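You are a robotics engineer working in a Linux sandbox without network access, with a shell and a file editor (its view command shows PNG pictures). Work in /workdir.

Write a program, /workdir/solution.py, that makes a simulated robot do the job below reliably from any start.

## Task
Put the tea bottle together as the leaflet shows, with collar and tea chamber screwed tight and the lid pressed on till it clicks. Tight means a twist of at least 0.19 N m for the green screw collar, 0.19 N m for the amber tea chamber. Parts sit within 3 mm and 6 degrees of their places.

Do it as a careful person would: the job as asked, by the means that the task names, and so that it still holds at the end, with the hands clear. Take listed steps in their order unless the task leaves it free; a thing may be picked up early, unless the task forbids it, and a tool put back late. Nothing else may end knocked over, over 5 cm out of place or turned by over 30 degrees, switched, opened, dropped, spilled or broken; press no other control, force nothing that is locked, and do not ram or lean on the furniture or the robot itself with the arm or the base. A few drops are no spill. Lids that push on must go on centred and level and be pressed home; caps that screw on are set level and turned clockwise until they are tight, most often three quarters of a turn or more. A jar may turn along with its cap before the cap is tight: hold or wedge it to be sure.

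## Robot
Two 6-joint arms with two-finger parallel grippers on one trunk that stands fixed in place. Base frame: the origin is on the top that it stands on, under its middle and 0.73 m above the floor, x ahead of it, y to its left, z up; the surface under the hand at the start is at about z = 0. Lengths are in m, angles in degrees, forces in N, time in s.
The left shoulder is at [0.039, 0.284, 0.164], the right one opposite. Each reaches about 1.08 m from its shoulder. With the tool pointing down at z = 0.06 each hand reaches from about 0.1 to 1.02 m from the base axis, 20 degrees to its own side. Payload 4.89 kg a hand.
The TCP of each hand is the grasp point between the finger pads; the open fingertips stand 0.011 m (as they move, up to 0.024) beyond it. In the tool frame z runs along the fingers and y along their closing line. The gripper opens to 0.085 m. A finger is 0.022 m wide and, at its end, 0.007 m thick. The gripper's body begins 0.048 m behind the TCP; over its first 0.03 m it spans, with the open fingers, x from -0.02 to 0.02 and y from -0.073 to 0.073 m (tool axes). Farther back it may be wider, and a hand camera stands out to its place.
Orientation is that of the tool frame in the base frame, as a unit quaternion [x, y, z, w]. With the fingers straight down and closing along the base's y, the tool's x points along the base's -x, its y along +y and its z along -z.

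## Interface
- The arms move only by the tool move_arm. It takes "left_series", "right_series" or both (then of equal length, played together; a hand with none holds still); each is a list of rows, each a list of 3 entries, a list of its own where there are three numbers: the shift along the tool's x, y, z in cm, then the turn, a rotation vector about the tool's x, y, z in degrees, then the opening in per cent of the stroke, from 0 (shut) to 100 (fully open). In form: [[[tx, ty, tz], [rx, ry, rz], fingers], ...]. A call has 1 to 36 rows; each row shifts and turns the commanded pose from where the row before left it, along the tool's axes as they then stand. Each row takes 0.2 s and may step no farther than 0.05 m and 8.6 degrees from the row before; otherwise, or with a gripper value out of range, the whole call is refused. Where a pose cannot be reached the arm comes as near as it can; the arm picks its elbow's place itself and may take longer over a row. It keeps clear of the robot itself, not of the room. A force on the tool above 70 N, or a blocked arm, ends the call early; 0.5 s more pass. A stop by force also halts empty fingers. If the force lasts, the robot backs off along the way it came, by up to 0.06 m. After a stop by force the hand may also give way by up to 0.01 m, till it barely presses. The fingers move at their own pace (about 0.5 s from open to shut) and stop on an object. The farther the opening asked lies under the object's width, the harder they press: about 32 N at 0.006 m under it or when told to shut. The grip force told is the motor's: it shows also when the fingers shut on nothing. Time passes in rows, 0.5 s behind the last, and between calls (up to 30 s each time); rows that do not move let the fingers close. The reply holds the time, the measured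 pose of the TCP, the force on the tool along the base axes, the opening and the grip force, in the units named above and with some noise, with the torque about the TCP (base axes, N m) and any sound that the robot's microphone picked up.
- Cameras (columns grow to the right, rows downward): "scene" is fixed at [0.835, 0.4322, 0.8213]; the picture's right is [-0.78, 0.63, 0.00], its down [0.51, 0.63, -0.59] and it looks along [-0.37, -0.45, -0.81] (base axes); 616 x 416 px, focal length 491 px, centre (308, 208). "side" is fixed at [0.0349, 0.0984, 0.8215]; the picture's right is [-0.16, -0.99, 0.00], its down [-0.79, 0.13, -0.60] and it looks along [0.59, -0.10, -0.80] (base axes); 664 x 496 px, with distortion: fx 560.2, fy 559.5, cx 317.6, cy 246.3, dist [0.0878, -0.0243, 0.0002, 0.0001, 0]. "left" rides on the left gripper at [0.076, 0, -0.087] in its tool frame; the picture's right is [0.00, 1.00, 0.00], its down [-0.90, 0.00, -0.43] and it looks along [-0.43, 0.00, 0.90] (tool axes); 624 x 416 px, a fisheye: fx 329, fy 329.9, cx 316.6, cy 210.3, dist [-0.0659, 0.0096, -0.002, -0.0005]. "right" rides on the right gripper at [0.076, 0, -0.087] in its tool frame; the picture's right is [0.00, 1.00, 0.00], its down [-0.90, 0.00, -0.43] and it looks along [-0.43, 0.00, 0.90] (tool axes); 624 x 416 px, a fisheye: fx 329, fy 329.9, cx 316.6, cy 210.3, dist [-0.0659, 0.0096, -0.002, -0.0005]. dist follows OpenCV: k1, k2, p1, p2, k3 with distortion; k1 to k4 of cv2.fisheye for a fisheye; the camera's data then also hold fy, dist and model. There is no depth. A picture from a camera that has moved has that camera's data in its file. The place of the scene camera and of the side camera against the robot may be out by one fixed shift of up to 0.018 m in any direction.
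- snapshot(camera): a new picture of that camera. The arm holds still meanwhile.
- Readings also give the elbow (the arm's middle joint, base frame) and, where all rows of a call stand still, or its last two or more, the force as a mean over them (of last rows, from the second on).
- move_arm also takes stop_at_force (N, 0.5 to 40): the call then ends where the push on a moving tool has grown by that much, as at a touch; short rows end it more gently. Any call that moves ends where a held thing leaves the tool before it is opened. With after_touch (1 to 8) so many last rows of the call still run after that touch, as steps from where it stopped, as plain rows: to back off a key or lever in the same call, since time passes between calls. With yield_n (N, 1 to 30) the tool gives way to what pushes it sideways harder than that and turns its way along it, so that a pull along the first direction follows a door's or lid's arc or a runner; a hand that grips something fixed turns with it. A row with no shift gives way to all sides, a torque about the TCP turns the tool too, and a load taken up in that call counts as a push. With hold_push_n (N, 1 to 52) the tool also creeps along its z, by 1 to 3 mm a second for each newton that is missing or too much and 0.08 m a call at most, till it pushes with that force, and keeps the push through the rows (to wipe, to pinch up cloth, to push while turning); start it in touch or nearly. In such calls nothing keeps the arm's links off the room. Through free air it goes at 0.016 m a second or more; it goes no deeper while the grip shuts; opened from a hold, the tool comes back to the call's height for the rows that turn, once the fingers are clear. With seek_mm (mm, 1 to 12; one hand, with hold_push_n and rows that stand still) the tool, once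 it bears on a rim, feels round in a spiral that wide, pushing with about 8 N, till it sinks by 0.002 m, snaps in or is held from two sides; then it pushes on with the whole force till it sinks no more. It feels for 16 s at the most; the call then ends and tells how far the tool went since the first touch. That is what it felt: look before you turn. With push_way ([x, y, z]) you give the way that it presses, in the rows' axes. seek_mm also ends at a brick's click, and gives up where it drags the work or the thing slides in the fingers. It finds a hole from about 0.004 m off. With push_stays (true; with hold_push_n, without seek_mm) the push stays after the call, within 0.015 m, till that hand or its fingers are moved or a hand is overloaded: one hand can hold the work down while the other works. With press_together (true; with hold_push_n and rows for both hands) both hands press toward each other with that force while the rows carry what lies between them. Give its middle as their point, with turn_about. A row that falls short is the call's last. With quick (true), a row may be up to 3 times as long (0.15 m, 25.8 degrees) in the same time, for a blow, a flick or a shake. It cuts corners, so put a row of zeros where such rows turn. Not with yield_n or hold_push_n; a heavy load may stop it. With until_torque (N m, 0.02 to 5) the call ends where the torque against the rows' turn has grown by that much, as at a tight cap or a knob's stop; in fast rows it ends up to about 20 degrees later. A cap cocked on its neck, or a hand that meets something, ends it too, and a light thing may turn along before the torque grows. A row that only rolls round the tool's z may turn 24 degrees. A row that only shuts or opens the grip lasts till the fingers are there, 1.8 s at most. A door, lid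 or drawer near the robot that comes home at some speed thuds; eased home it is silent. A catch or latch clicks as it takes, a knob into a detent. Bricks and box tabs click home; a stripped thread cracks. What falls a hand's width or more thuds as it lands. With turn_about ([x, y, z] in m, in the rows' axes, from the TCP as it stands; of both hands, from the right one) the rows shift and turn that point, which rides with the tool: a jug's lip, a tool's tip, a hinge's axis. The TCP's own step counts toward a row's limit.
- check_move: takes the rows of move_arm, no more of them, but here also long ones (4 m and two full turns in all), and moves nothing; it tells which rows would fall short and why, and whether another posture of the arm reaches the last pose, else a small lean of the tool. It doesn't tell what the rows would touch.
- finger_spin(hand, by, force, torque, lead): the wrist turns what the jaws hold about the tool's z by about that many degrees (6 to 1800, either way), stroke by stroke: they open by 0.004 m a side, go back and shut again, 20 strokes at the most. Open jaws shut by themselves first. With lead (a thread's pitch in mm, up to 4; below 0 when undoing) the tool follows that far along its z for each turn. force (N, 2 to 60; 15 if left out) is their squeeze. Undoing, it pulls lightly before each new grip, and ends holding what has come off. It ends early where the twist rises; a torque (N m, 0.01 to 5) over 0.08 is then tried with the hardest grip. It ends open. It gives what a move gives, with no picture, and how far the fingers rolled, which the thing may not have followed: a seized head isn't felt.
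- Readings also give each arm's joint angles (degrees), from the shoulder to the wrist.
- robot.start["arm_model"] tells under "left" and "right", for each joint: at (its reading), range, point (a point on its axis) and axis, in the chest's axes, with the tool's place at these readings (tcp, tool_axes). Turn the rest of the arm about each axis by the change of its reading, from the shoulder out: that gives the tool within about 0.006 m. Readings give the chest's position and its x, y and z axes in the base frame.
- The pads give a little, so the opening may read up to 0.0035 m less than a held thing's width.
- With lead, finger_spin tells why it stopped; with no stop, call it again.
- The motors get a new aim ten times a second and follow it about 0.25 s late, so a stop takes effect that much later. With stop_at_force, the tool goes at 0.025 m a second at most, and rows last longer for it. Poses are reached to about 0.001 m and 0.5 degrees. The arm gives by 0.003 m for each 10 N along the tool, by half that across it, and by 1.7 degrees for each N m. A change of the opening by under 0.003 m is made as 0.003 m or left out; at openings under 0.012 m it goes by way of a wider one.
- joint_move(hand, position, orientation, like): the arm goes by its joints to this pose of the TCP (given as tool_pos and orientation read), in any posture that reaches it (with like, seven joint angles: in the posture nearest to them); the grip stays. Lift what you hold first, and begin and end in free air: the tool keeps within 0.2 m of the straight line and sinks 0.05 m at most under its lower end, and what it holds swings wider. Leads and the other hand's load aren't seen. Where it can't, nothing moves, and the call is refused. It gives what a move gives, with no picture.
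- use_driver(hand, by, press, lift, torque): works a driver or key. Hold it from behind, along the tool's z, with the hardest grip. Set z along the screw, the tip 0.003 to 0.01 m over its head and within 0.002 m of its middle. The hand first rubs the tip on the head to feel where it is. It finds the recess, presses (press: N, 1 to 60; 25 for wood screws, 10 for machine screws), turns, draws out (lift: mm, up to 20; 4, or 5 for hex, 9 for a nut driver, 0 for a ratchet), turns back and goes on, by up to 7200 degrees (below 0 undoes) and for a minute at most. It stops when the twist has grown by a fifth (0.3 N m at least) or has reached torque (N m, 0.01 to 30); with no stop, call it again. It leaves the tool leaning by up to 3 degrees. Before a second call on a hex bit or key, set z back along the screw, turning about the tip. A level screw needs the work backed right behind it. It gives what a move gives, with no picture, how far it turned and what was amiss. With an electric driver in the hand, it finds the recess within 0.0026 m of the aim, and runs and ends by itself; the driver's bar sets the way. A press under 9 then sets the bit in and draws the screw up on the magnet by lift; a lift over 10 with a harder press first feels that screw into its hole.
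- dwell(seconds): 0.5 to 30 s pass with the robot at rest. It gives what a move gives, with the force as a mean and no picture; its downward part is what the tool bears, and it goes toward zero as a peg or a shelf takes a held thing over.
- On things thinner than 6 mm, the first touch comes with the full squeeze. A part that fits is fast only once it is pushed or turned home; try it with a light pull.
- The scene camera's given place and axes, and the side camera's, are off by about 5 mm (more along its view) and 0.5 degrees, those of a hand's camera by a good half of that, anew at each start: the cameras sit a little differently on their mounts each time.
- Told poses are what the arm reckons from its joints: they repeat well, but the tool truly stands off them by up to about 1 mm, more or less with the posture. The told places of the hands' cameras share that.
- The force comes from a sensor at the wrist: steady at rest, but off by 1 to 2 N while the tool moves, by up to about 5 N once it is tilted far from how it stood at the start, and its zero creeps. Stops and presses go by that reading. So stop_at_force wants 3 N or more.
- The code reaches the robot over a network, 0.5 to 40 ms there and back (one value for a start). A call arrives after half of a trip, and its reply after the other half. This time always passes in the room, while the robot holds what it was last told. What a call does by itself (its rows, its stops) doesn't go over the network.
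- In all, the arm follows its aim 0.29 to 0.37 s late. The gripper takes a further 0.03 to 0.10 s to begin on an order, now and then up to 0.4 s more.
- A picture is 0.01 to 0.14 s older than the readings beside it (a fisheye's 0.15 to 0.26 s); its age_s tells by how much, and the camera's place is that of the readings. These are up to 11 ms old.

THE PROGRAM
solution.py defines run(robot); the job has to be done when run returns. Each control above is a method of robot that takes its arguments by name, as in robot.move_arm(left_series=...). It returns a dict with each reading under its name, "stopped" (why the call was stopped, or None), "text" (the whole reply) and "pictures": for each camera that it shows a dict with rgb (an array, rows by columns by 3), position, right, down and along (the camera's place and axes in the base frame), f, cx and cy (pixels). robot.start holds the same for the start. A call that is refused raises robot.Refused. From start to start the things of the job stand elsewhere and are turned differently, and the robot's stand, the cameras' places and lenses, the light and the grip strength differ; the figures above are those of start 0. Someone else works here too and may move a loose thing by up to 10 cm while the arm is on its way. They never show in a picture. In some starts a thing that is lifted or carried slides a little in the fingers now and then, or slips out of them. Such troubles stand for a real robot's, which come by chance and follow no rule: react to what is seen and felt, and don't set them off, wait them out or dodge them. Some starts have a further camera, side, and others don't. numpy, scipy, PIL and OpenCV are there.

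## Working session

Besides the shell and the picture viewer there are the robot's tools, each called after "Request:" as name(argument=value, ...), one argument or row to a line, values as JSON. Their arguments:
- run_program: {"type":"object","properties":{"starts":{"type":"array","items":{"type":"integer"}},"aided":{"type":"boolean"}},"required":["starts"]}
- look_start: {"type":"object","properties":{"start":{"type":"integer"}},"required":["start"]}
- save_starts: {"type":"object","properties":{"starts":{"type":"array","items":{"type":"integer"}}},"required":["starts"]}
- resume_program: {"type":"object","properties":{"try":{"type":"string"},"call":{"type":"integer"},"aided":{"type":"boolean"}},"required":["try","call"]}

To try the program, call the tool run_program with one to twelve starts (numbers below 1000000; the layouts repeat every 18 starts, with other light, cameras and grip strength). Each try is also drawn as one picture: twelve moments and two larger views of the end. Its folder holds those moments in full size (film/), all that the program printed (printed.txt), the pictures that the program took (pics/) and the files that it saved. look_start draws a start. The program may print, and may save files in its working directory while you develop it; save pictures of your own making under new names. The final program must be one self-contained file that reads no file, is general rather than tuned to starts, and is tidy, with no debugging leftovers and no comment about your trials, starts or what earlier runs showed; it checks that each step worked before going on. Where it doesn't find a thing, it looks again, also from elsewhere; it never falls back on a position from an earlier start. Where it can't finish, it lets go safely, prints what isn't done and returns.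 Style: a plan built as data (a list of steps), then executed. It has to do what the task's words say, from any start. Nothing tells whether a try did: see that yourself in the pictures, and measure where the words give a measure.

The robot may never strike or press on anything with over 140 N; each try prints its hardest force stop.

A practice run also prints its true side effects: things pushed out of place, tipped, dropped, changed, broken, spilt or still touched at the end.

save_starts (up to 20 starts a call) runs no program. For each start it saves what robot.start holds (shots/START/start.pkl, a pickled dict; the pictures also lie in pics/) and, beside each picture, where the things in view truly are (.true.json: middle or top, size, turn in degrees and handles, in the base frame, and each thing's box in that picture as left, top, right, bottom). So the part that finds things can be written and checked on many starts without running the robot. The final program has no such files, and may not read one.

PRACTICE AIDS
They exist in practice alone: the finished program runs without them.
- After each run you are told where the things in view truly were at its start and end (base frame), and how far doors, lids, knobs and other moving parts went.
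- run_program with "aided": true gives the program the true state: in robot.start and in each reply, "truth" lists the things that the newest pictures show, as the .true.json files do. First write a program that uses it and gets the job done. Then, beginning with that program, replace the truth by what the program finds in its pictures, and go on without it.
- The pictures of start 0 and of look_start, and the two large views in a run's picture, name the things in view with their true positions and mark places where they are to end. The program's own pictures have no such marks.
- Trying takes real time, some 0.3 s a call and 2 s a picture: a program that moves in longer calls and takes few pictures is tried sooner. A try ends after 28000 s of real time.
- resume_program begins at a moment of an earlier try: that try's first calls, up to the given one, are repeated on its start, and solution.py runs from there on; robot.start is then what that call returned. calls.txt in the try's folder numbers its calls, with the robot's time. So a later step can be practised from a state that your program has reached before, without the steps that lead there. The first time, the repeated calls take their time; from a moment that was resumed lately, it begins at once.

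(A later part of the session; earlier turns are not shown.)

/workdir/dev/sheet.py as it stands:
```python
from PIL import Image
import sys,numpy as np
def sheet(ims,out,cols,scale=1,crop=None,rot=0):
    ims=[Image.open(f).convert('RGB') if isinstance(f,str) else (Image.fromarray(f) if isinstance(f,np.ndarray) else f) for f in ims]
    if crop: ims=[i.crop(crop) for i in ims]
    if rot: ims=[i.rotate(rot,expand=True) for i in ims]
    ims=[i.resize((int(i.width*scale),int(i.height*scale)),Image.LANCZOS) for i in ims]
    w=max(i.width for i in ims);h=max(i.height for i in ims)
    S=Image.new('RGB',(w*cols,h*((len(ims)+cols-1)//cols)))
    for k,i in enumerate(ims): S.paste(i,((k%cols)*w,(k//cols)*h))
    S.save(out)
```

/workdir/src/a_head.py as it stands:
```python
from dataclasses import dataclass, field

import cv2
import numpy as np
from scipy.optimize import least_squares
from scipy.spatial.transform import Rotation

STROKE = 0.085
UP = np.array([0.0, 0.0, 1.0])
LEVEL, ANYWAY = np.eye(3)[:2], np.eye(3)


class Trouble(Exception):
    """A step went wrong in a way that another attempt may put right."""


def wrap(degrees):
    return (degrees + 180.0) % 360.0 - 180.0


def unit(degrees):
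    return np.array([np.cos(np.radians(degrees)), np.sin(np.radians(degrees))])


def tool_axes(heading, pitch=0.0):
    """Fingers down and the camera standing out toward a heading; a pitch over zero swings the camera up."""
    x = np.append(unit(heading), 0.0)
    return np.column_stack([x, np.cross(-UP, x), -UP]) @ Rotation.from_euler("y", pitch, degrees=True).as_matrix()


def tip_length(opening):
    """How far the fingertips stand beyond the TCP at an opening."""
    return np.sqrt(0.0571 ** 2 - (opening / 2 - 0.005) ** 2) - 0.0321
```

```bash
cd /workdir && cat src/c_hand.py src/z_hook.py && cat b.sh sm.sh lg.sh
```

```text
# ---------------------------------------------------------------- moving

def hand_points(opening):
    """Points over the fingers, their links, the gripper's body and its camera, in the tool's frame."""
    tip, half = tip_length(opening), opening / 2
    boxes = (((-0.011, 0.011), (half, half + 0.008), (tip - 0.02, tip)),
             ((-0.014, 0.014), (half, half + 0.022), (-0.02, tip - 0.028)),
             ((-0.02, 0.02), (0.0, 0.073), (-0.078, -0.02)),
             ((-0.062, 0.1), (0.0, 0.045), (-0.13, -0.055)),
             ((-0.05, 0.05), (0.0, 0.05), (-0.26, -0.13)))
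    grids = [np.meshgrid(*(np.linspace(low, high, 2 + int((high - low) / 0.014)) for low, high in box)) for box in boxes]
    points = np.vstack([np.stack(grid, -1).reshape(-1, 3) for grid in grids])
    return np.vstack([points, points * [1, -1, 1]])


class Hand:
    """One arm with its gripper and camera. The fingers always close along a level line."""

    def __init__(self, robot, side):
        self.robot, self.side = robot, side
        self.sign = 1 if side == "left" else -1
        model = robot.start["arm_model"][side]
        self.base = np.array(model["point"][0][:2]) + robot.start["chest position"][:2]
        self.wrist_offset = abs(np.subtract(model["tcp"], model["point"][0]) @ model["axis"][1])
        self.roll_sign = np.sign(model["axis"][-1][2])
        self.opening = STROKE
        self.mount = np.zeros(6)
        self.read(robot.start)

    def read(self, reply):
        def get(name):
            return reply[f"{self.side}_{name}"]

        self.pos = np.array(get("tool_pos"))
        self.rot = Rotation.from_quat(get("orientation")).as_matrix()
        self.force, self.twist = np.array(get("contact_force")), get("torque")[2]
        self.width, self.squeeze = get("grip_width"), get("grasp_force")
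        self.stopped, self.text = reply["stopped"], reply["text"]
        rough = self.neutral(self.pos) + self.roll_sign * get("joint angles")[-1]
        self.heading = rough + wrap(np.degrees(np.arctan2(self.rot[1, 1], self.rot[0, 1])) + 90.0 - rough)
        self.pitch = np.degrees(np.arctan2(self.rot[2, 0], -self.rot[2, 2]))

    def neutral(self, place):
        """The heading that has the wrist's roll in the middle of its range at a place."""
        dx, dy = place[:2] - self.base
        aside = np.arcsin(min(1.0, self.wrist_offset / np.hypot(dx, dy)))
        return 180.0 + np.degrees(np.arctan2(dy, dx) + self.sign * aside)

    def row(self, shift=(0, 0, 0), turn=(0, 0, 0)):
        return [[100.0 * v for v in shift], [float(v) for v in turn], float(100.0 * self.opening / STROKE)]

    def play(self, rows, **options):
        for first in range(0, len(rows), 36):
            self.read(self.robot.move_arm(**{f"{self.side}_series": rows[first:first + 36]}, **options))
            if self.stopped and "left the tool" in self.stopped:
                raise Trouble("a part slipped out of the fingers")
            if self.stopped:
                break

    def rows_through(self, stations):
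        """One row to each (place, heading, pitch) in turn."""
        rows, pos, rot = [], self.pos, self.rot
        for place, heading, pitch in stations:
            following = tool_axes(heading, pitch)
            rows.append(self.row(rot.T @ (place - pos), Rotation.from_matrix(rot.T @ following).as_rotvec(degrees=True)))
            pos, rot = place, following
        return rows

    def move(self, place, heading=None, pitch=None, pace=0.04, guarded=False):
        """A straight, eased move."""
        begin = np.array([*self.pos, self.heading, self.pitch])
        end = np.array([*place, self.heading if heading is None else heading, self.pitch if pitch is None else pitch])
        count = max(np.linalg.norm((end - begin)[:3]) / pace, np.linalg.norm((end - begin)[3:]) / 7.5)
        weights = [0.4] + [1.0] * int(np.ceil(count)) + [0.4] if count > 1 else [1.0]
        stations = begin + np.outer(np.cumsum(weights) / sum(weights), end - begin)
        self.play(self.rows_through([(station[:3], *station[3:]) for station in stations]))
        if self.stopped:
            raise Trouble(f"the {self.side} hand was stopped on its way")

    def shift(self, step, pace=0.04):
        self.move(self.pos + step, pace=pace)

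    def rise(self, height, pace=0.04):
        self.move([*self.pos[:2], height], pace=pace)

    def feel(self, step, force):
        """Go slowly by a step, stopping at a touch; tells whether it touched."""
        count = max(1, int(np.ceil(np.linalg.norm(step) / 0.005)))
        self.play([self.row(self.rot.T @ step / count)] * count, stop_at_force=force)
        return bool(self.stopped)

    def sink(self, height, force):
        return self.feel(UP * (height - self.pos[2]), force)

    def settle(self, xy, tolerance=0.0003):
        """Bring the TCP exactly over a place. The joints stick on tiny moves, so each try takes a run-up."""
        for _ in range(6):
            miss = np.append(xy - self.pos[:2], 0.0)
            if np.linalg.norm(miss) < tolerance:
                return
            run_up = np.append(0.002 * unit(self.neutral(self.pos) + 90), 0.004)
            self.play([self.row(self.rot.T @ run_up), self.row(), self.row(self.rot.T @ (0.7 * miss - run_up))])

    def reaches(self, stations):
        """Whether the hand can go through each (place, heading, pitch) in turn."""
        place, heading, pitch = stations[0]
        begin, end = np.array([*self.pos, self.heading, self.pitch]), np.array([*place, heading, pitch])
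        between = [(station[:3], *station[3:]) for station in np.linspace(begin, end, 5)[1:-1]]
        rows = self.rows_through(between + list(stations))
        return "short" not in self.robot.check_move(**{f"{self.side}_series": rows})["text"]

    def grip(self, opening):
        self.opening = float(np.clip(opening, 0.0, STROKE))
        self.play([self.row()] * 3)

    def holds(self, width):
        return self.squeeze > 5.0 and abs(self.width - width) < 0.003

    def mean_squeeze(self):
        readings = [self.squeeze]
        for _ in range(2):
            self.read(self.robot.dwell(seconds=0.5))
            readings.append(self.squeeze)
        return np.mean(readings)

    def carried(self, pose):
        """A pose in the tool's frame."""
        return Pose((pose.middle - self.pos) @ self.rot, pose.axis @ self.rot)

    def seen_at(self, held):
        """A carried pose in the base frame."""
        return Pose(self.pos + self.rot @ held.middle, self.rot @ held.axis)

    def roll(self, degrees, step=20.0, **options):
        """Turn about the tool's z; more than zero is clockwise from above."""
        count = max(1, int(np.ceil(abs(degrees) / step)))
        self.play([self.row(turn=(0, 0, degrees / count))] * count, **options)

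    def push(self, newtons, rows=8, **options):
        self.play([self.row()] * rows, hold_push_n=newtons, **options)

    def look(self):
        """A picture, taken once the arm has come to rest."""
        self.read(self.robot.dwell(seconds=0.5))
        picture = self.robot.snapshot(camera=self.side)["pictures"][self.side]
        return View(picture, self.pos, self.rot, self.width, self.mount)


# ======== development harness ========
import pickle as _pk, builtins as _b, traceback as _tb, time as _time
np.set_printoptions(precision=4, suppress=True, linewidth=200)
_log = open('log.txt', 'w')
def log(*a):
    _log.write(' '.join(str(x) for x in a).replace(', ', ',') + '\n'); _log.flush()
def print(*a):
    log('PRINT', *a); _b.print(*a)
ARM0 = {'left': {'at': [23.65, 15.11, 0.0, 73.91, 89.03, 90.0, 23.65], 'range': [[-170.0, 170.0], [-95.0, 112.0], [0.0, 0.0], [2.0, 164.0], [-66.0, 273.0], [-170.0, 170.0], [-175.0, 175.0]], 'point': [[0.06, 0.42, 0.0], [0.0046, 0.2936, 0.0], [0.0046, 0.2936, 0.0], [0.1587, 0.3691, 0.4103], [0.5177, 0.2119, 0.417], [0.4667, 0.0956, 0.417], [0.5584, 0.0554, 0.3171]], 'axis': [[0.0, 0.0, -1.0], [0.4012, 0.916, 0.0], [0.0, 0.0, 0.0], [0.4012, 0.916, 0.0], [-0.4012, -0.916, 0.0], [0.916, -0.4012, 0.0003], [-0.0002, 0.0001, 1.0]], 'tcp': [0.5584, 0.0554, 0.175], 'tool_axes': [[-1.0, 0.0001, -0.0002], [0.0001, 1.0, -0.0001], [0.0002, -0.0001, -1.0]]}, 'right': {'at': [-11.96, -6.85, 0.0, 95.12, 88.33, 90.14, -11.99], 'range': [[-170.0, 170.0], [-95.0, 112.0], [0.0, 0.0], [2.0, 164.0], [-66.0, 273.0], [-170.0, 170.0], [-175.0, 175.0]], 'point': [[0.06, -0.42, 0.0], [0.0886, -0.285, 0.0], [0.0886, -0.285, 0.0], [0.0119, -0.4026, 0.422], [0.3952, -0.4839, 0.4339], [0.4215, -0.3596, 0.4339], [0.5194, -0.3806, 0.334]], 'axis': [[0.0, 0.0, 1.0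], [0.2073, 0.9783, 0.0], [0.0, 0.0, 0.0], [0.2073, 0.9783, 0.0], [-0.2073, -0.9783, 0.0], [-0.9783, 0.2073, -0.0011], [0.0006, -0.0026, -1.0]], 'tcp': [0.5195, -0.381, 0.1919], 'tool_axes': [[-1.0, -0.0005, -0.0006], [-0.0005, 1.0, -0.0026], [0.0006, -0.0026, -1.0]]}}
class Spy:
    def __init__(s, robot):
        s.r = robot; s.start = dict({'arm_model': ARM0}, **robot.start); s.Refused = robot.Refused; s.truth = {}; s.shots = []; s.last = robot.start; s.n = 0; s.tag = ''
        s.note(robot.start)
    def note(s, rep):
        if 'left_tool_pos' in rep: s.last = rep
        for t in rep.get('truth') or []:
            n = t['name'].split()[-1] if 'tray' not in t['name'] else t['name'].split()[0]
            if 'tilt' not in t: continue
            o = s.truth.get(n)
            if o and (np.abs(np.subtract(o['centre'], t['centre'])).max() > 0.0015 or abs(o['tilt'] - t['tilt']) > 1):
                log('     ~', n, t['centre'], 'tilt', t['tilt'], 'yaw', t['yaw']); s.shown = True
                s.truth[n] = t
            elif o: o['now'] = t
            else: s.truth[n] = t
            s.truth[n]['now'] = {k: v for k, v in t.items() if k != 'now'}
        return rep
    def T(s, n): return s.truth[n]['now']
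    def move_arm(s, **k):
        rep = s.r.move_arm(**k); s.n += 1
        h = 'left' if 'left_series' in k else 'right'; rows = k[h + '_series']
        R = Rotation.from_quat(rep[h + '_orientation']).as_matrix()
        extra = ' '.join(l for l in rep['text'].split('\n') if not l.startswith(('left_', 'right_', 'clock', 'chest', 'left joints', 'right joints')))
        extra = extra.replace("the force on the tool changed by as much as was asked; the commanded pose now lies on the row's line, as far along as the tool got", 'TOUCH').replace('; the commanded pose is now the measured one', '').replace('stopped in row ', 'r').replace(' (left hand)', '').replace(' (right hand)', '')
        opts = ' '.join('%s=%s' % (a.replace('stop_at_force', 'saf').replace('hold_push_n', 'push').replace('until_torque', 'ut'), v) for a, v in k.items() if 'series' not in a)
        log('#%d t%.0f %s n%d %s| %.1f %.1f %.1f h%.0f l%.1f F%s T%.2f c%.1f w%.1f g%.1f %s' % (s.n, rep['clock'], h[0].upper(), len(rows), opts, *(1000 * np.array(rep[h + '_tool_pos'])),
            (np.degrees(np.arctan2(R[1, 1], R[0, 1])) + 90) % 360, np.degrees(np.arccos(min(1, -R[2, 2]))), rep[h + '_contact_force'], rep[h + '_torque'][2], rows[-1][2] * .85, 1000 * rep[h + '_grip_width'], rep[h + '_grasp_force'], extra[:300]))
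        return s.note(rep)
    def check_move(s, **k):
        s.n += 1; return s.r.check_move(**k)
    def dwell(s, **k):
        s.n += 1; rep = s.r.dwell(**k)
        if 'heard' in rep['text'] or 'left the' in rep['text']: log('#%d dwell' % s.n, [l for l in rep['text'].split('\n') if 'heard' in l or 'left the' in l])
        return s.note(rep)
    def snapshot(s, camera):
        rep = s.note(s.r.snapshot(camera=camera)); s.n += 1
        pic = dict(rep['pictures'][camera]); pic['cam'] = camera; pic['tag'] = s.tag; pic['n'] = s.n
        pic['truth'] = {n: t['now'] for n, t in s.truth.items()}
        pic['seen'] = [t['name'].split()[-1] for t in rep.get('truth') or []]
        if camera in ('left', 'right'):
            pic['tool'] = (np.array(s.last[camera + '_tool_pos']), Rotation.from_quat(s.last[camera + '_orientation']).as_matrix()); pic['width'] = s.last[camera + '_grip_width']
        pic['png'] = cv2.imencode('.png', pic.pop('rgb'))[1]
        s.shots.append(pic); log('#%d snap %s [%d] %s' % (s.n, camera, len(s.shots) - 1, s.tag))
        return rep
SPY = None
def _err(part, pose):
    t = SPY.truth.get(getattr(part, 'name', '')) if SPY else None
    if pose is None: return 'None'
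    s = '%s tilt %.1f sc %.2f' % (np.round(pose.middle * 1000, 1), pose.tilt, pose.score)
    if t: s += ' ERR %s ttilt %s' % (np.round((pose.middle - t['now']['centre']) * 1000, 1), t['now']['tilt'])
    return s
def _wrap(name, after=None, head=False):
    f = getattr(Job, name, None)
    if f is None: return
    def g(self, *a, **k):
        global JOB
        JOB = self
        label = name + ' ' + ' '.join(getattr(x, 'name', x) for x in a if isinstance(x, (Part, str)))
        if head: log('=====' if head == 1 else '--', label); SPY.tag = label
        r = f(self, *a, **k)
        if after: log('     >', label, after(self, a, r))
        return r
    g.__name__ = name
    setattr(Job, name, g)
if 'Job' in globals():
    _wrap('survey', lambda j, a, r: ''.join('\n       %s %s' % (p.name, _err(p, q)) for p, q in j.poses.items()), 1)
    _wrap('calibrate', lambda j, a, r: '%s body %s' % (np.round(j.hand.mount * 1000, 1), _err(BODY, j.poses[BODY])), 1)
    for _n in ('put', 'screw', 'press'): _wrap(_n, None, 1)
    for _n in ('take', 'lower', 'stand_up', 'recover', 'coax_ring'): _wrap(_n, None, 2)
    _wrap('line_up', lambda j, a, r: np.round(r * 1000, 1), 2)
    _wrap('search', lambda j, a, r: _err(a[0], j.poses[a[0]]), 2)
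    _wrap('spot', lambda j, a, r: _err(a[1], r))
    _wrap('measure_held', lambda j, a, r: _err(a[1], r))
    _wrap('spot_bottle', lambda j, a, r: '%s %s' % (None if r is None else round(r * 1000, 1), _err(BODY, j.poses[BODY])))
    _wrap('on_bottle', lambda j, a, r: ' | '.join(_err(a[0], x) for x in r) if isinstance(r, tuple) else _err(a[0], r), 2)
    _wrap('regrip', lambda j, a, r: '%s want %.1f' % (r, a[1] * 1000))
    _wrap('choose', lambda j, a, r: '%s h%.0f p%.0f' % (r.hand.side, r.heading, r.pitch))
_run = run
if len(__import__('os').sched_getaffinity(0)) > 0: cv2.setNumThreads(1)
def run(robot):
    global SPY
    SPY = spy = Spy(robot); t0 = _time.process_time()
    try: _run(spy)
    except Exception:
        log(_tb.format_exc()); _b.print('EXC', _tb.format_exc()[-300:])
    finally:
        log('cpu %.0f' % (_time.process_time() - t0))
        _pk.dump(spy.shots, open('shots.pkl', 'wb'))
#!/bin/bash
cd /workdir/src; cat "$@" z_hook.py > ../solution.py; python3 -m py_compile ../solution.py
#!/bin/bash
# sm.sh run [cols]: the log without calls
grep -v '^#\|^     ~' /workdir/runs/$1/log.txt | sed 's/^     //; s/  */ /g; s/\[ /[/g; s/ \]/]/g' | cut -c1-${2:-170}
#!/bin/bash
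# lg.sh run from-pattern to-pattern [cols]
sed -n "/$2/,/$3/p" /workdir/runs/$1/log.txt | grep -v 'snap ' | grep -v '     ~\|     err' | sed 's/ F\[/ [/; s/ tilt 0//; s/the torque grew by the amount asked/TORQUE/' | awk '/^     /{printf " %s", substr($0,6,200); next}{printf "\n%s",$0}' | cut -c1-${4:-200}
```

```bash
cd /workdir && cat src/d_job.py
```

```text
# ---------------------------------------------------------------- the job

@dataclass(frozen=True)
class Grip:
    """How a standing part is taken."""
    tips: float             # height of the fingertips over the part's foot
    clear: float            # opening on the way in and out
    asked: float            # opening asked for the hold
    width: float            # opening that the part leaves
    aside: float = 0.0      # distance from the part's axis, along the closing line


GRIPS = {
    SLEEVE: Grip(0.041, 0.018, 0.0, 0.005, 0.026),      # soft, so it is pinched by its wall
    BASKET: Grip(0.054, 0.050, 0.026, 0.0335),
    RING: Grip(-0.0058, 0.048, 0.0426, 0.0413),         # on its post: from outside, barely touching
    COLLAR: Grip(0.010, 0.064, 0.043, 0.051),
    DISC: Grip(0.017, 0.030, 0.0, 0.0116),
    CHAMBER: Grip(0.031, 0.064, 0.044, 0.052),
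    LID: Grip(0.005, 0.066, 0.046, 0.054),
}
FLAT_RING = Grip(0.0003, 0.004, 0.0165, 0.0165)         # off its post: spread from inside
RECEIVERS = {RING: BASKET, DISC: COLLAR, CHAMBER: COLLAR, LID: CHAMBER}
PROUD = {COLLAR: 0.008, CHAMBER: 0.008, LID: 0.0015}    # how far over its seat a part rests until it is driven home
FLOORS = (0.0, 0.007)                                   # the table and a tray
POST = 0.0196                                           # the shoulder of the ring's post
HIGH = 0.33                                             # over everything on the table
SURE = 0.36                                             # the rating from which a part counts as seen
LOOKOUTS = (((0.29, 0.14), (0.41, 0.14)), ((0.2, 0.22), (0.52, 0.22)), ((0.35, 0.03), (0.35, 0.32)))


@dataclass
class Grasp:
    hand: Hand
    place: np.ndarray
    heading: float
    pitch: float


def level(part, floors=FLOORS):
    return [(floor + part.height / 2, UP) for floor in floors]


def toppled(part):
    """The ways in which a part may lie after a fall."""
    slope = np.radians(part.lying)
    axes = [UP, -UP] + [np.append(np.sin(slope) * unit(yaw), np.cos(slope)) for yaw in range(0, 360, 15)]
    return [(np.mean(FLOORS) + part.depth(axis), axis) for axis in (axes[:1] if part is RING else axes)]


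def agreed(views, part, rests, centre, reach):
    """The poses of a part that two views bear out, the likeliest first."""
    turns = [UP] if len(rests) > 2 else ()
    found = []
    for view in views:
        for candidate in view.candidates(part, rests, centre, reach, 6 + len(rests)):
            pose = view.match(part, candidate, LEVEL, turns)
            if pose.score > 0.2:
                second = max(other.match(part, pose, LEVEL, turns).score for other in views if other is not view)
                found.append(Pose(pose.middle, pose.axis, min(pose.score, second)))
    return sorted((pose for pose in found if pose.score > 0.25), key=lambda pose: -pose.score)


class Job:
    def __init__(self, robot):
        self.robot = robot
        self.hands = [Hand(robot, "left"), Hand(robot, "right")]
        self.hand = self.hands[0]       # the one at work
        self.poses = {}                 # where the body and each loose part were last seen
        self.fitted = [BODY]
        self.bottle = BODY
        self.failed_headings = []

    @property
    def axis(self):
        return self.poses[BODY].xy

    def standing_bottle(self):
        return self.bottle, standing(self.bottle, self.axis, 0.0)

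    # ------------------------------------------------------------ getting about

    def park(self, hand):
        place = np.array([0.3, 0.36 * hand.sign, HIGH])
        if np.linalg.norm(hand.pos - place) > 0.02:
            hand.rise(max(HIGH, hand.pos[2]))
            hand.move(place, hand.neutral(place), 0.0)

    def use(self, hand):
        """Make room for a hand."""
        for other in self.hands:
            if other is not hand:
                self.park(other)
        self.hand = hand
        return hand

    def travel(self, place, heading, pitch=0.0, hang=0.025):
        """Go to a place over the top of the bottle; hang is how far the hand or its load reaches below the TCP."""
        hand = self.hand
        if np.linalg.norm(hand.pos[:2] - place[:2]) > 0.015 or abs(hand.heading - heading) > 10:
            height = max(self.bottle.height + hang + 0.025, hand.pos[2], place[2])
            if height > hand.pos[2] + 0.003:
                hand.rise(height)
            hand.move([*place[:2], height], heading, pitch)
        hand.move(place, heading, pitch, guarded=True)

    def room(self, place, heading, pitch, opening, but):
        """The least gap between the hand at a pose and the things round it."""
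        points = place + hand_points(opening) @ tool_axes(heading, pitch).T
        gap = 0.015
        for part, pose in self.poses.items():
            if part is not but:
                part, pose = self.standing_bottle() if part is BODY else (part, pose)
                low = points[points[:, 2] < pose.middle[2] + part.depth(-pose.axis) + 0.006]
                half = pose.axis[:2] * part.height / 2
                for centre in (pose.xy - half / 2, pose.xy + half / 2):
                    distances = np.linalg.norm(low[:, :2] - centre, axis=1)
                    gap = min(gap, distances.min(initial=1.0) - part.radius - np.linalg.norm(half) / 2)
        return gap

    # ------------------------------------------------------------ finding

    def survey(self):
        """Find all the parts from high up."""
        views = []
        for lookouts in LOOKOUTS:
            views += self.overlook(lookouts)
            sightings = [(pose, part) for part in PARTS
                         for pose in agreed(views, part, level(part, self.floors(part)[-1:]), np.array([0.36, 0.0]), 0.4)]
            self.poses = {}
            for pose, part in sorted(sightings, key=lambda sighting: -sighting[0].score):
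                if part not in self.poses and all(np.linalg.norm(pose.xy - other.xy) > 0.04 for other in self.poses.values()):
                    self.poses[part] = pose
            if len(self.poses) == len(PARTS):
                return
        raise Trouble("not found: " + ", ".join(part.name for part in PARTS if part not in self.poses))

    def overlook(self, lookouts):
        views = []
        for hand in self.hands:
            hand.opening = STROKE
            hand.rise(max(HIGH, hand.pos[2]))
        for hand in self.hands:
            self.use(hand)
            for x, y in lookouts:
                hand.move([x, y * hand.sign, HIGH], 180.0 - 90.0 * hand.sign, 0.0)
                views.append(hand.look())
        return views

    @staticmethod
    def floors(part):
        return {BODY: FLOORS[:1], RING: (*FLOORS, POST)}.get(part, FLOORS)

    def search(self, part):
        """Find a part that isn't where it was: near that place first, then all over the table."""
        hand, centre = self.hand, self.poses[part].xy
        shape = self.bottle if part is BODY else part
        rests = level(shape, FLOORS[:1]) if part is BODY else toppled(part) + level(part, (POST,) * (part is RING))
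        hand.opening = STROKE
        hand.rise(max(HIGH, hand.pos[2]))
        views = []
        for turn in (-70.0, 70.0):
            heading = hand.neutral(centre) + turn
            hand.move([*centre, HIGH], heading, 0.0)
            views.append(hand.look())
        for lookouts in ((), *LOOKOUTS):
            views += self.overlook(lookouts) if lookouts else []
            for view in views:
                view.screens = [] if part is BODY else [self.standing_bottle()]
            for pose in agreed(views, shape, rests, centre, 0.4 if lookouts else 0.18):
                if all(np.linalg.norm(pose.xy - other.xy) > 0.03 for name, other in self.poses.items() if name is not part):
                    self.poses[part] = pose
                    return
        raise Trouble(f"the {part.name} is nowhere to be seen")

    def spot(self, view, part, guess):
        """A loose part's pose in a close view, or None."""
        view.screens = [self.standing_bottle()]
        for reach in (0.0, 0.12):
            candidates = view.candidates(part, [(guess.middle[2], guess.axis)], guess.xy, reach, 4)
            poses = [view.match(part, view.fit(part, pose, ANYWAY), ANYWAY, pose.frame().T[:2]) for pose in candidates]
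            pose = max(poses, key=lambda pose: pose.score, default=None)
            if pose and pose.score > SURE:
                break
        else:
            return None
        floor = min(self.floors(part), key=lambda floor: abs(floor + part.height / 2 - pose.middle[2]))
        sight = pose.middle - view.eye
        flat = view.match(part, Pose(pose.middle + sight * (floor + part.height / 2 - pose.middle[2]) / sight[2]))
        return flat if pose.tilt < 12 and flat.score > 0.8 * pose.score else pose

    def spot_bottle(self, view):
        """Put the bottle's place right from a view; tells how far it was out, or None if it doesn't show."""
        bottle, guess = self.standing_bottle()
        for reach in (0.0, 0.12):
            poses = [view.match(bottle, pose) for pose in view.candidates(bottle, level(bottle, FLOORS[:1]), guess.xy, reach, 3)]
            pose = max(poses, key=lambda pose: pose.score, default=None)
            if pose and pose.score > 0.28:
                self.poses[BODY] = standing(BODY, pose.xy, 0.0)
                return np.linalg.norm(pose.xy - guess.xy)
        return None

    def face_bottle(self, top, ahead=0.03):
        """A view of the bottle from just over a height, once it is seen to stand still."""
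        hand = self.hand
        hand.opening = STROKE
        for _ in range(6):
            heading = hand.neutral(self.axis)
            self.travel([*(self.axis + ahead * unit(heading)), top + 0.045], heading)
            view = hand.look()
            error = self.spot_bottle(view)
            if error is None:
                self.search(BODY)
            elif error < 0.003:
                return view
        raise Trouble("the bottle doesn't show clearly")

    def calibrate(self, side):
        """Learn how a hand's camera sits on its mount, by looking at the body from several sides."""
        hand = self.use(self.hands[side == "right"])
        self.face_bottle(BODY.height)
        views = []
        for turn, back, height in ((-120, 0.0, 0.17), (0, 0.06, 0.19), (120, 0.0, 0.17), (60, -0.03, 0.28)):
            heading = hand.neutral(self.axis) + turn
            hand.move([*(self.axis - back * unit(heading)), height], heading)
            views.append(hand.look())
        poses = {part: Pose(pose.middle.copy()) for part, pose in self.poses.items()}
        sightings = [(view, part) for view in views for part, pose in poses.items()
                     if view.trace(part, pose)[3] > 0.8 and view.match(part, pose).score > (0.2 if part is BODY else SURE)]
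        mount = calibrate(sightings, poses, calibrate(sightings, poses, hand.mount))
        misses = [np.linalg.norm(view.fit(BODY, poses[BODY], LEVEL).xy - poses[BODY].xy) for view in views]
        if max(misses) > 0.001 or sum(part is BODY for _, part in sightings) < len(views):
            raise Trouble(f"the {side} camera's views of the body don't agree")
        hand.mount = mount
        self.poses.update(poses)

    # ------------------------------------------------------------ taking

    def grip_for(self, part):
        return FLAT_RING if part is RING and self.poses[part].middle[2] < POST - 0.004 else GRIPS[part]

    def grasp_place(self, part, heading, pitch):
        pose, grip = self.poses[part], self.grip_for(part)
        axes = tool_axes(heading, pitch)
        tips = pose.middle + pose.axis * (grip.tips - part.height / 2) + axes[:, 1] * grip.aside
        return tips - axes[:, 2] * tip_length(grip.width)

    def choose(self, part, options):
        """The roomiest of some (heading, pitch, place) that a hand can reach."""
        pose = self.poses[part]
        for hand in sorted(self.hands, key=lambda hand: np.linalg.norm(hand.base - pose.xy)):
            neutral, ranked = hand.neutral(pose.xy), []
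            for heading, pitch, place, opening, cost in options:
                turn = wrap(heading - neutral)
                cost += 2e-5 * abs(turn) - self.room(place, heading, pitch, opening, part)
                cost += sum(0.004 for failed in self.failed_headings if abs(wrap(2 * (heading - failed))) < 50)
                if abs(turn) < 165:
                    ranked.append((cost, Grasp(hand, place, neutral + turn, pitch)))
            self.use(hand)
            for _, grasp in sorted(ranked, key=lambda entry: entry[0])[:30]:
                stations = [(grasp.place + height * UP, grasp.heading, grasp.pitch) for height in (0.15, 0.05, 0.0)]
                if hand.reaches(stations):
                    return grasp
        raise Trouble(f"the {part.name} is out of reach")

    def choose_grasp(self, part):
        pose, grip = self.poses[part], self.grip_for(part)
        if pose.tilt > 4:
            lean = np.degrees(np.arctan2(pose.axis[1], pose.axis[0]))
            ways = [(lean, -pose.tilt, 0.0), (lean + 180.0, pose.tilt, 0.0)]
        else:
            pitches = (0.0, 14.0, 24.0) if part is DISC else (0.0, 10.0)
            ways = [(heading, pitch, 1e-4 * pitch) for heading in range(0, 360, 15) for pitch in pitches]
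        return self.choose(part, [(heading, pitch, self.grasp_place(part, heading, pitch), grip.clear, cost)
                                  for heading, pitch, cost in ways])

    def approach(self, part):
        """Hover over a loose part until two looks agree on where it is."""
        grasp, last = None, None
        for _ in range(8):
            pose = self.poses[part]
            if pose.tilt > 35:
                self.stand_up(part)
                grasp = None
                continue
            grasp = grasp or self.choose_grasp(part)
            self.hand.opening = max(0.055, self.grip_for(part).clear)
            place = self.grasp_place(part, grasp.heading, grasp.pitch)
            self.travel([*place[:2], pose.middle[2] + part.depth(-pose.axis) + 0.045], grasp.heading, grasp.pitch)
            seen = self.spot(self.hand.look(), part, pose)
            if seen is None:
                self.search(part)
                grasp, last = None, None
                continue
            self.poses[part] = seen
            if last and np.linalg.norm(seen.middle - last.middle) < 0.002:
                grasp.place = self.grasp_place(part, grasp.heading, grasp.pitch)
                return grasp
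            if np.linalg.norm(seen.middle - pose.middle) > 0.01 or abs(seen.tilt - pose.tilt) > 4:
                grasp = None
            last = seen if grasp else None
        raise Trouble(f"no steady sight of the {part.name}")

    def take(self, part):
        """Pick a part up; gives its pose in the tool's frame."""
        grasp = self.approach(part)
        hand, grip, pose = self.hand, self.grip_for(part), self.poses[part]
        self.failed_headings.append(grasp.heading)
        hand.opening = grip.clear
        top = pose.middle[2] + part.depth(-pose.axis)
        hand.move([*grasp.place[:2], top + 0.005 + tip_length(grip.clear)])
        hand.settle(grasp.place[:2], 0.0005)
        if grip is FLAT_RING:
            hand.sink(grasp.place[2] - 0.003, 3.0)
            hand.rise(hand.pos[2] + 0.0007)
        elif hand.sink(grasp.place[2], 4.0):
            raise Trouble(f"the fingers met something on their way down to the {part.name}")
        if grip is GRIPS[RING]:
            return self.coax_ring(grasp)
        hand.grip(grip.asked)
        if part is not RING and not hand.holds(grip.width):
            raise Trouble(f"the fingers missed the {part.name}")
        held = hand.carried(pose)
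        held.middle[1] = -grip.aside
        return held

    def coax_ring(self, grasp):
        """Find the opening at which the soft ring is held but not squeezed against its post, and lift it off."""
        hand, grip, rest = self.hand, GRIPS[RING], self.poses[RING]
        opening, met = grip.asked, False
        for _ in range(24):
            hand.grip(opening)
            squeeze = hand.mean_squeeze()
            if squeeze > 1.3:
                opening, met = opening + 0.0005, True
            elif squeeze < 0.2 and not met:
                opening -= 0.0003
            else:
                expected = hand.carried(rest)
                hand.shift(0.008 * UP, 0.003)
                seen = hand.look().match(RING, hand.seen_at(expected), ANYWAY, LEVEL, (12, 8, 5, 3, 2, 1.5, 1.5))
                if seen.score > SURE and seen.middle[2] > rest.middle[2] + 0.0055 and seen.tilt < 4:
                    return hand.carried(seen)
                hand.shift(-0.008 * UP, 0.003)
                opening -= 0.00025
            hand.grip(grip.clear)
            if opening < 0.039:
                break
            hand.settle(grasp.place[:2], 0.0005)
        raise Trouble("the ring doesn't come off its post")

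    def stand_up(self, part):
        raise Trouble(f"the {part.name} has toppled")

    # ------------------------------------------------------------ joining

    def measure_held(self, view, part, held):
        """The held part's pose as a view shows it."""
        hand = self.hand
        expected = hand.seen_at(held)
        view.screens = []
        steady = view.match(part, expected, LEVEL)
        free = max((view.match(part, Pose(expected.middle - slid * UP, expected.axis), ANYWAY, [hand.rot[:, 1]],
                               (8, 5, 3, 2, 1.5, 1.5)) for slid in (0.0, 0.004, 0.008)), key=lambda pose: pose.score)
        pose = steady if steady.score > 0.85 * free.score else free
        if pose.score < 0.25:
            raise Trouble(f"the {part.name} doesn't show in the fingers")
        return pose

    def line_up(self, part, held):
        """Bring a held part exactly over the bottle; gives the TCP's offset from the part's foot."""
        hand, steady = self.hand, False
        for _ in range(6):
            heading = hand.neutral(self.axis)
            pitch = np.degrees(np.arctan2(held.axis[0], -held.axis[2]))
            offset = -tool_axes(heading, pitch) @ (held.middle - held.axis * part.height / 2)
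            hang = max(offset[2], tip_length(hand.width))
            place = [*(self.axis + offset[:2] - 0.06 * unit(heading)), self.bottle.height + hang + 0.02]
            self.travel(place, heading, pitch, hang - 0.005)
            view = hand.look()
            pose = self.measure_held(view, part, held)
            held = hand.carried(pose)
            view.screens = [(part, pose)]
            error = self.spot_bottle(view)
            if error is None:
                raise Trouble("the bottle isn't where it was")
            if steady and error < 0.001 and pose.tilt < 2.5:
                break
            steady = error < 0.01
        else:
            raise Trouble(f"the {part.name} doesn't line up with the bottle")
        target = self.axis
        if part in RECEIVERS:
            receiver = RECEIVERS[part]
            view.screens.append(self.standing_bottle())
            target = view.fit(receiver, standing(receiver, target, receiver.seat / 1000), LEVEL, reaches=(2, 1.5, 1.5)).xy
        offset = hand.pos - (pose.middle - pose.axis * part.height / 2)
        hand.move([*(target + offset[:2]), hand.pos[2]])
        hand.move([*(target + offset[:2]), self.bottle.height + max(offset[2], tip_length(hand.width)) + 0.005])
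        hand.settle(target + offset[:2])
        return offset

    def lower(self, part, offset):
        """Let a part that is lined up down onto the bottle, and let go."""
        hand, rest = self.hand, part.seat / 1000 + PROUD.get(part, 0.0)
        tips = tip_length(hand.width)
        if part is SLEEVE:          # the inner finger has to stay over the body; the sleeve glides the rest
            blocked = hand.sink(BODY.height + tips + 0.003, 5.0)
        elif part is RING:
            spread = hand.width < 0.03
            blocked = hand.sink((self.bottle.height if spread else rest) + tips + 0.001, 3.0) and hand.pos[2] - offset[2] > rest + 0.014
        else:
            touched = hand.sink(rest + offset[2] - 0.005, 4.0)
            blocked = not touched or hand.pos[2] - offset[2] > rest + 0.003
        if blocked:
            hand.shift(0.01 * UP)
            return False
        hand.grip(FLAT_RING.clear if part is RING and spread else GRIPS[part].clear)
        hand.shift(0.015 * UP)
        return True

    def on_bottle(self, part, foot):
        """The pose of a part that should be on the bottle with its foot at a height, or None if it isn't there."""
        view = self.face_bottle(max(self.bottle.height, foot + part.height))
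        view.screens = [self.standing_bottle()]
        level_fit = view.match(part, standing(part, self.axis, foot), ANYWAY, reaches=(3, 2, 1.5, 1.5))
        free = view.match(part, standing(part, self.axis, foot), ANYWAY, LEVEL, (8, 5, 3, 2, 1.5, 1.5))
        return level_fit, free

    def put(self, part):
        """Fetch a part and set it in its place on the bottle."""
        held = self.take(part)
        for _ in range(3):
            offset = self.line_up(part, held)
            if self.lower(part, offset):
                break
        else:
            raise Trouble(f"the {part.name} doesn't go onto the bottle")
        self.on_bottle(part, part.seat / 1000 + PROUD.get(part, 0.0))
        self.failed_headings = []
        del self.poses[part]
        if part not in PROUD:
            self.fit(part)

    def fit(self, part):
        self.fitted.append(part)
        self.bottle = assembly(self.fitted)

    def regrip(self, part, foot, turn, tips, asked):
        """Take hold of a part on the bottle afresh, with the wrist wound back; gives the height of its foot."""
        hand, width = self.hand, GRIPS[part].width
        hand.opening = GRIPS[part].clear
        heading = hand.neutral(self.axis) + turn
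        above = [*self.axis, foot + max(tips + 0.012, part.height - 0.02) + tip_length(width)]
        hand.move([*self.axis, max(hand.pos[2], above[2])])
        hand.roll(hand.heading - heading)
        hand.move(above, heading, 0.0)
        pose = hand.look().match(part, standing(part, self.axis, foot), ANYWAY, reaches=(8, 5, 3, 2, 1.5, 1.5))
        if pose.score < 0.25:
            raise Trouble(f"the {part.name} doesn't show on the bottle")
        self.poses[BODY] = standing(BODY, pose.xy, 0.0)
        hand.settle(pose.xy, 0.0005)
        hand.sink(foot + tips + tip_length(width), 6.0)
        hand.grip(asked)
        return pose.middle[2] - part.height / 2

    def screw(self, part):
        """Run a part down its thread, then tighten it with the bottle pressed onto the table so that it can't turn along."""
        hand, grip, seat = self.hand, GRIPS[part], part.seat / 1000
        foot = seat + PROUD[part]
        for _ in range(6):
            self.regrip(part, foot, 155.0, grip.tips, grip.asked)
            begin = hand.heading
            hand.roll(310.0, 12.0, hold_push_n=14.0, until_torque=0.1)
            snug = "torque" in (hand.stopped or "")
            foot = max(seat, foot - 0.004 * (begin - hand.heading) / 360.0)
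            self.poses[BODY] = standing(BODY, hand.pos[:2], 0.0)
            hand.grip(grip.clear)
            hand.shift(0.012 * UP)
            if snug:
                break
        shoulder = part.tubes[0][3] / 1000 + (0.002 if part is COLLAR else 0.0)
        self.regrip(part, seat, 60.0, shoulder + 0.001, 0.03)
        hand.push(36.0, 10)
        hand.roll(70.0, 2.0, hold_push_n=36.0, until_torque=0.36)
        tight = "torque" in (hand.stopped or "")
        hand.grip(grip.clear)
        hand.shift(0.02 * UP)
        self.on_bottle(part, seat)
        if not tight:
            raise Trouble(f"the {part.name} isn't tight")
        self.fit(part)

    def press(self, part):
        """Press the lid in its middle until it clicks."""
        hand, top = self.hand, part.seat / 1000 + PROUD[part] + part.height
        hand.opening = 0.0
        hand.move([*self.axis, top + 0.045])
        hand.grip(0.0)
        hand.move([*self.axis, top + tip_length(0.0) + 0.006])
        hand.settle(self.axis, 0.0006)
        hand.sink(top + tip_length(0.0) - 0.004, 4.0)
        for force in (20.0, 32.0, 42.0, 52.0):
            hand.push(force)
            if "snap" in hand.text or "click" in hand.text:
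                break
        else:
            raise Trouble("the lid doesn't click")
        hand.shift(0.03 * UP)
        self.on_bottle(part, part.seat / 1000)
        self.fit(part)


PLAN = [
    (Job.survey, ()),
    (Job.calibrate, ("left",)),
    (Job.calibrate, ("right",)),
    (Job.put, (SLEEVE,)),
    (Job.put, (BASKET,)),
    (Job.put, (RING,)),
    (Job.put, (COLLAR,)),
    (Job.screw, (COLLAR,)),
    (Job.put, (DISC,)),
    (Job.put, (CHAMBER,)),
    (Job.screw, (CHAMBER,)),
    (Job.put, (LID,)),
    (Job.press, (LID,)),
]


def run(robot):
    job = Job(robot)
    for action, arguments in PLAN:
        for attempt in range(3):
            try:
                getattr(job, action.__name__)(*arguments)
                break
            except Trouble as trouble:
                print(trouble)
                job.hand.grip(max(job.hand.width + 0.012, 0.05))
                job.hand.shift(0.03 * UP)
        else:
            break
    for hand in job.hands:
        job.park(hand)
```

View /workdir/start0/pics/000_scene.png

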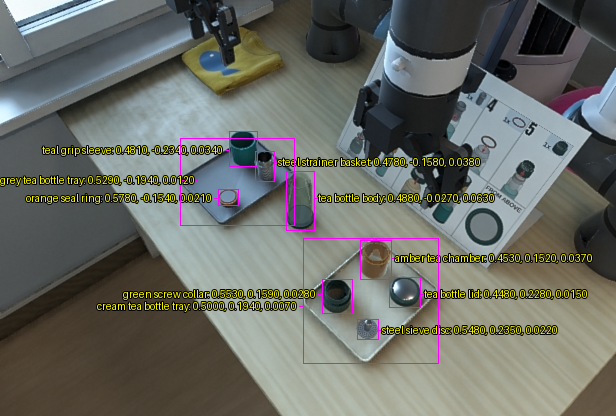

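```bash
cd /workdir && ls runs | tail -30 && ./sm.sh 024_start0 | head -60 && cat dev/data.py
```

```text
007_start1
007_start2
008_start0
008_start1
009_start6
010_start6
011_start6
012_start6
013_start6
014_start6
015_start3
016_start3
017_start0
018_start100
018_start101
018_start102
018_start103
018_start104
018_start105
018_start106
018_start107
019_start0
019_start3
020_start3
021_start0
021_start3
022_start0
022_start3
023_start3
024_start0
===== survey 
> survey 
 sleeve [481.1 -231.6 34.6] tilt 0.0 sc 0.64 ERR [0.1 2.4 0.6] ttilt 0
 lid [445.3 226.1 15.] tilt 0.0 sc 0.62 ERR [-2.7 -1.9 -0.] ttilt 0
 ring [578.6 -153.1 21.3] tilt 0.0 sc 0.59 ERR [0.6 0.9 0.3] ttilt 0
 collar [550.4 157.9 28.] tilt 0.0 sc 0.54 ERR [-2.6 -1.1 0.] ttilt 0
 basket [478.2 -155.7 38.6] tilt 0.0 sc 0.51 ERR [0.2 2.3 0.6] ttilt 0
 disc [551.3 235. 21.9] tilt 0.0 sc 0.50 ERR [3.3 0. -0.1] ttilt 0
 body [484.8 -27.3 62.5] tilt 0.0 sc 0.44 ERR [-3.2 -0.3 -0.5] ttilt 0
 chamber [451.6 150.7 36.9] tilt 0.0 sc 0.40 ERR [-1.4 -1.3 -0.1] ttilt 0
===== calibrate left
> spot_bottle 2.4 [486.8 -28.8 62.5] tilt 0.0 sc 0.00 ERR [-1.2 -1.8 -0.5] ttilt 0
> calibrate left [0.8 0.7 -3.7 -0.5 2.6 -4.3] body [487.9 -27.8 62.5] tilt 0.0 sc 0.00 ERR [-0.1 -0.8 -0.5] ttilt 0
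===== calibrate right
> spot_bottle 2.6 [490.3 -27.1 62.5] tilt 0.0 sc 0.00 ERR [2.3 -0.1 -0.5] ttilt 0
> calibrate right [-0.1 -2.3 -3.1 -0. 6.6 -4.7] body [487. -27.4 62.5] tilt 0.0 sc 0.00 ERR [-1. -0.4 -0.5] ttilt 0
===== put sleeve
-- take sleeve
> choose sleeve right h225 p0
> spot sleeve [530.3 -193.9 34.6] tilt 0.0 sc 0.50 ERR [-0.7 0.1 0.6] ttilt 0
> choose sleeve right h180 p0
> spot sleeve [530.2 -193.5 34.6] tilt 0.0 sc 0.58 ERR [-0.8 0.5 0.6] ttilt 0
> spot sleeve [530.5 -193.8 34.6] tilt 0.0 sc 0.57 ERR [-0.5 0.2 0.6] ttilt 0
-- line_up sleeve
> measure_held sleeve [538.8 3.3 173.] tilt 0.2 sc 0.57 ERR [-1.2 0.3 1.] ttilt 0
> spot_bottle 0.4 [486.6 -27.2 62.5] tilt 0.0 sc 0.00 ERR [-1.4 -0.2 -0.5] ttilt 0
> measure_held sleeve [539.4 1.7 172.6] tilt 0.3 sc 0.57 ERR [-0.6 -0.3 0.6] ttilt 0
> spot_bottle 0.4 [486.9 -27.4 62.5] tilt 0.0 sc 0.00 ERR [-1.1 -0.4 -0.5] ttilt 0
> line_up sleeve [-12.4 21.9 65.7]
-- lower sleeve
-- on_bottle sleeve
> spot_bottle None [486.9 -27.4 62.5] tilt 0.0 sc 0.00 ERR [-1.1 -0.4 -0.5] ttilt 0
-- search body
> search body [488.1 -28.5 62.5] tilt 0.0 sc 0.35 ERR [0.1 -1.5 -0.5] ttilt 0
> spot_bottle None [488.1 -28.5 62.5] tilt 0.0 sc 0.35 ERR [0.1 -1.5 -0.5] ttilt 0
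-- search body
> search body [487.9 -28.9 62.5] tilt 0.0 sc 0.40 ERR [-0.1 -1.9 -0.5] ttilt 0
> spot_bottle None [487.9 -28.9 62.5] tilt 0.0 sc 0.40 ERR [-0.1 -1.9 -0.5] ttilt 0
-- search body
> search body [487.6 -28.6 62.5] tilt 0.0 sc 0.40 ERR [-0.4 -1.6 -0.5] ttilt 0
> spot_bottle None [487.6 -28.6 62.5] tilt 0.0 sc 0.40 ERR [-0.4 -1.6 -0.5] ttilt 0
-- search body
> search body [487.9 -28.5 62.5] tilt 0.0 sc 0.39 ERR [-0.1 -1.5 -0.5] ttilt 0
> spot_bottle None [487.9 -28.5 62.5] tilt 0.0 sc 0.39 ERR [-0.1 -1.5 -0.5] ttilt 0
-- search body
> search body [487.8 -28.9 62.5] tilt 0.0 sc 0.40 ERR [-0.2 -1.9 -0.5] ttilt 0
> spot_bottle None [487.8 -28.9 62.5] tilt 0.0 sc 0.40 ERR [-0.2 -1.9 -0.5] ttilt 0
-- search body
> search body [487.7 -28.7 62.5] tilt 0.0 sc 0.39 ERR [-0.3 -1.7 -0.5] ttilt 0
PRINT the bottle doesn't show clearly
===== put sleeve
-- take sleeve
> choose sleeve right h150 p0
> spot sleeve None
-- search sleeve
PRINT the sleeve is nowhere to be seen
===== put sleeve
-- take sleeve
> choose sleeve right h150 p0
> spot sleeve None
import os; os.environ["OMP_NUM_THREADS"]="1"; os.environ["OPENBLAS_NUM_THREADS"]="1"
import sys,pickle,glob,os,numpy as np,cv2
sys.path.insert(0,'/workdir/dev')
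from sheet import sheet
np.set_printoptions(precision=2,suppress=True,linewidth=200)
exec(''.join(open('/workdir/src/'+f).read() for f in ('a_head.py','b_see.py','c_hand.py','d_job.py')))
P={p.name:p for p in PARTS}
XY=np.eye(3)[:2]; XYZ=np.eye(3)
def load(run):
    S=pickle.load(open(f'/workdir/runs/{run}/shots.pkl','rb'))
    for i,s in enumerate(S): s['run']=run; s['i']=i
    return S
def rgb(s): return cv2.imdecode(s['png'],1)
def view(s,mount=np.zeros(6)):
    d=dict(s); d['rgb']=rgb(s); return View(d,*s['tool'],s['width'],mount)
def true(s,n): return Pose(np.array(s['truth'][n]['centre'],float))
def draw(v,items,size=75,scale=3,centre=None):
    c=v.project((items[0][1].middle if centre is None else centre)[None])[0]; o=c-size
    M=np.array([[scale,0,-o[0]*scale],[0,scale,-o[1]*scale]])
    im=cv2.warpAffine(v.picture['rgb'],M,(int(2*size*scale),)*2,flags=cv2.INTER_CUBIC)
    for part,pose in items:
        if part is None: continue
        for p in v.trace(part,pose,3)[1]: cv2.circle(im,tuple(int(round(x)) for x in (p-o)*scale),1,(255,0,255),-1)
    return im
RUNS=['016_start3']+['018_start%d'%k for k in range(100,108)]
ZMID=dict(body=62.5,sleeve=34.65,basket=38.6,ring=21.3,collar=28,disc=22.25,chamber=36.9,lid=14.95)
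MOUNTS=pickle.load(open("mounts.pkl","rb"))
def unmoved(S,s,n):
    t0=next(x['truth'][n] for x in S if n in x['truth'])
    return n in s['truth'] and s['truth'][n]['centre']==t0['centre'] and s['truth'][n]['tilt']==0
def gather(S,hand):
    sight=[];poses={}
    for s in S:
        if s['cam']!=hand or not (s['tag']=='calib' or s['tag'].startswith('pick') or s['tag']=='place sleeve'): continue
        v=view(s); v.s=s
        for n,part in P.items():
            if not unmoved(S,s,n): continue
            if n=='body' and not unmoved(S,s,'sleeve') and s['tag']!='place sleeve': continue
            p=true(s,n); p.middle[2]=ZMID[n]/1000
            if np.linalg.norm(p.middle-v.eye)>0.42 or v.trace(part,p)[3]<0.8: continue
            poses.setdefault(part,p); sight.append((v,part))
    return sight,poses
```

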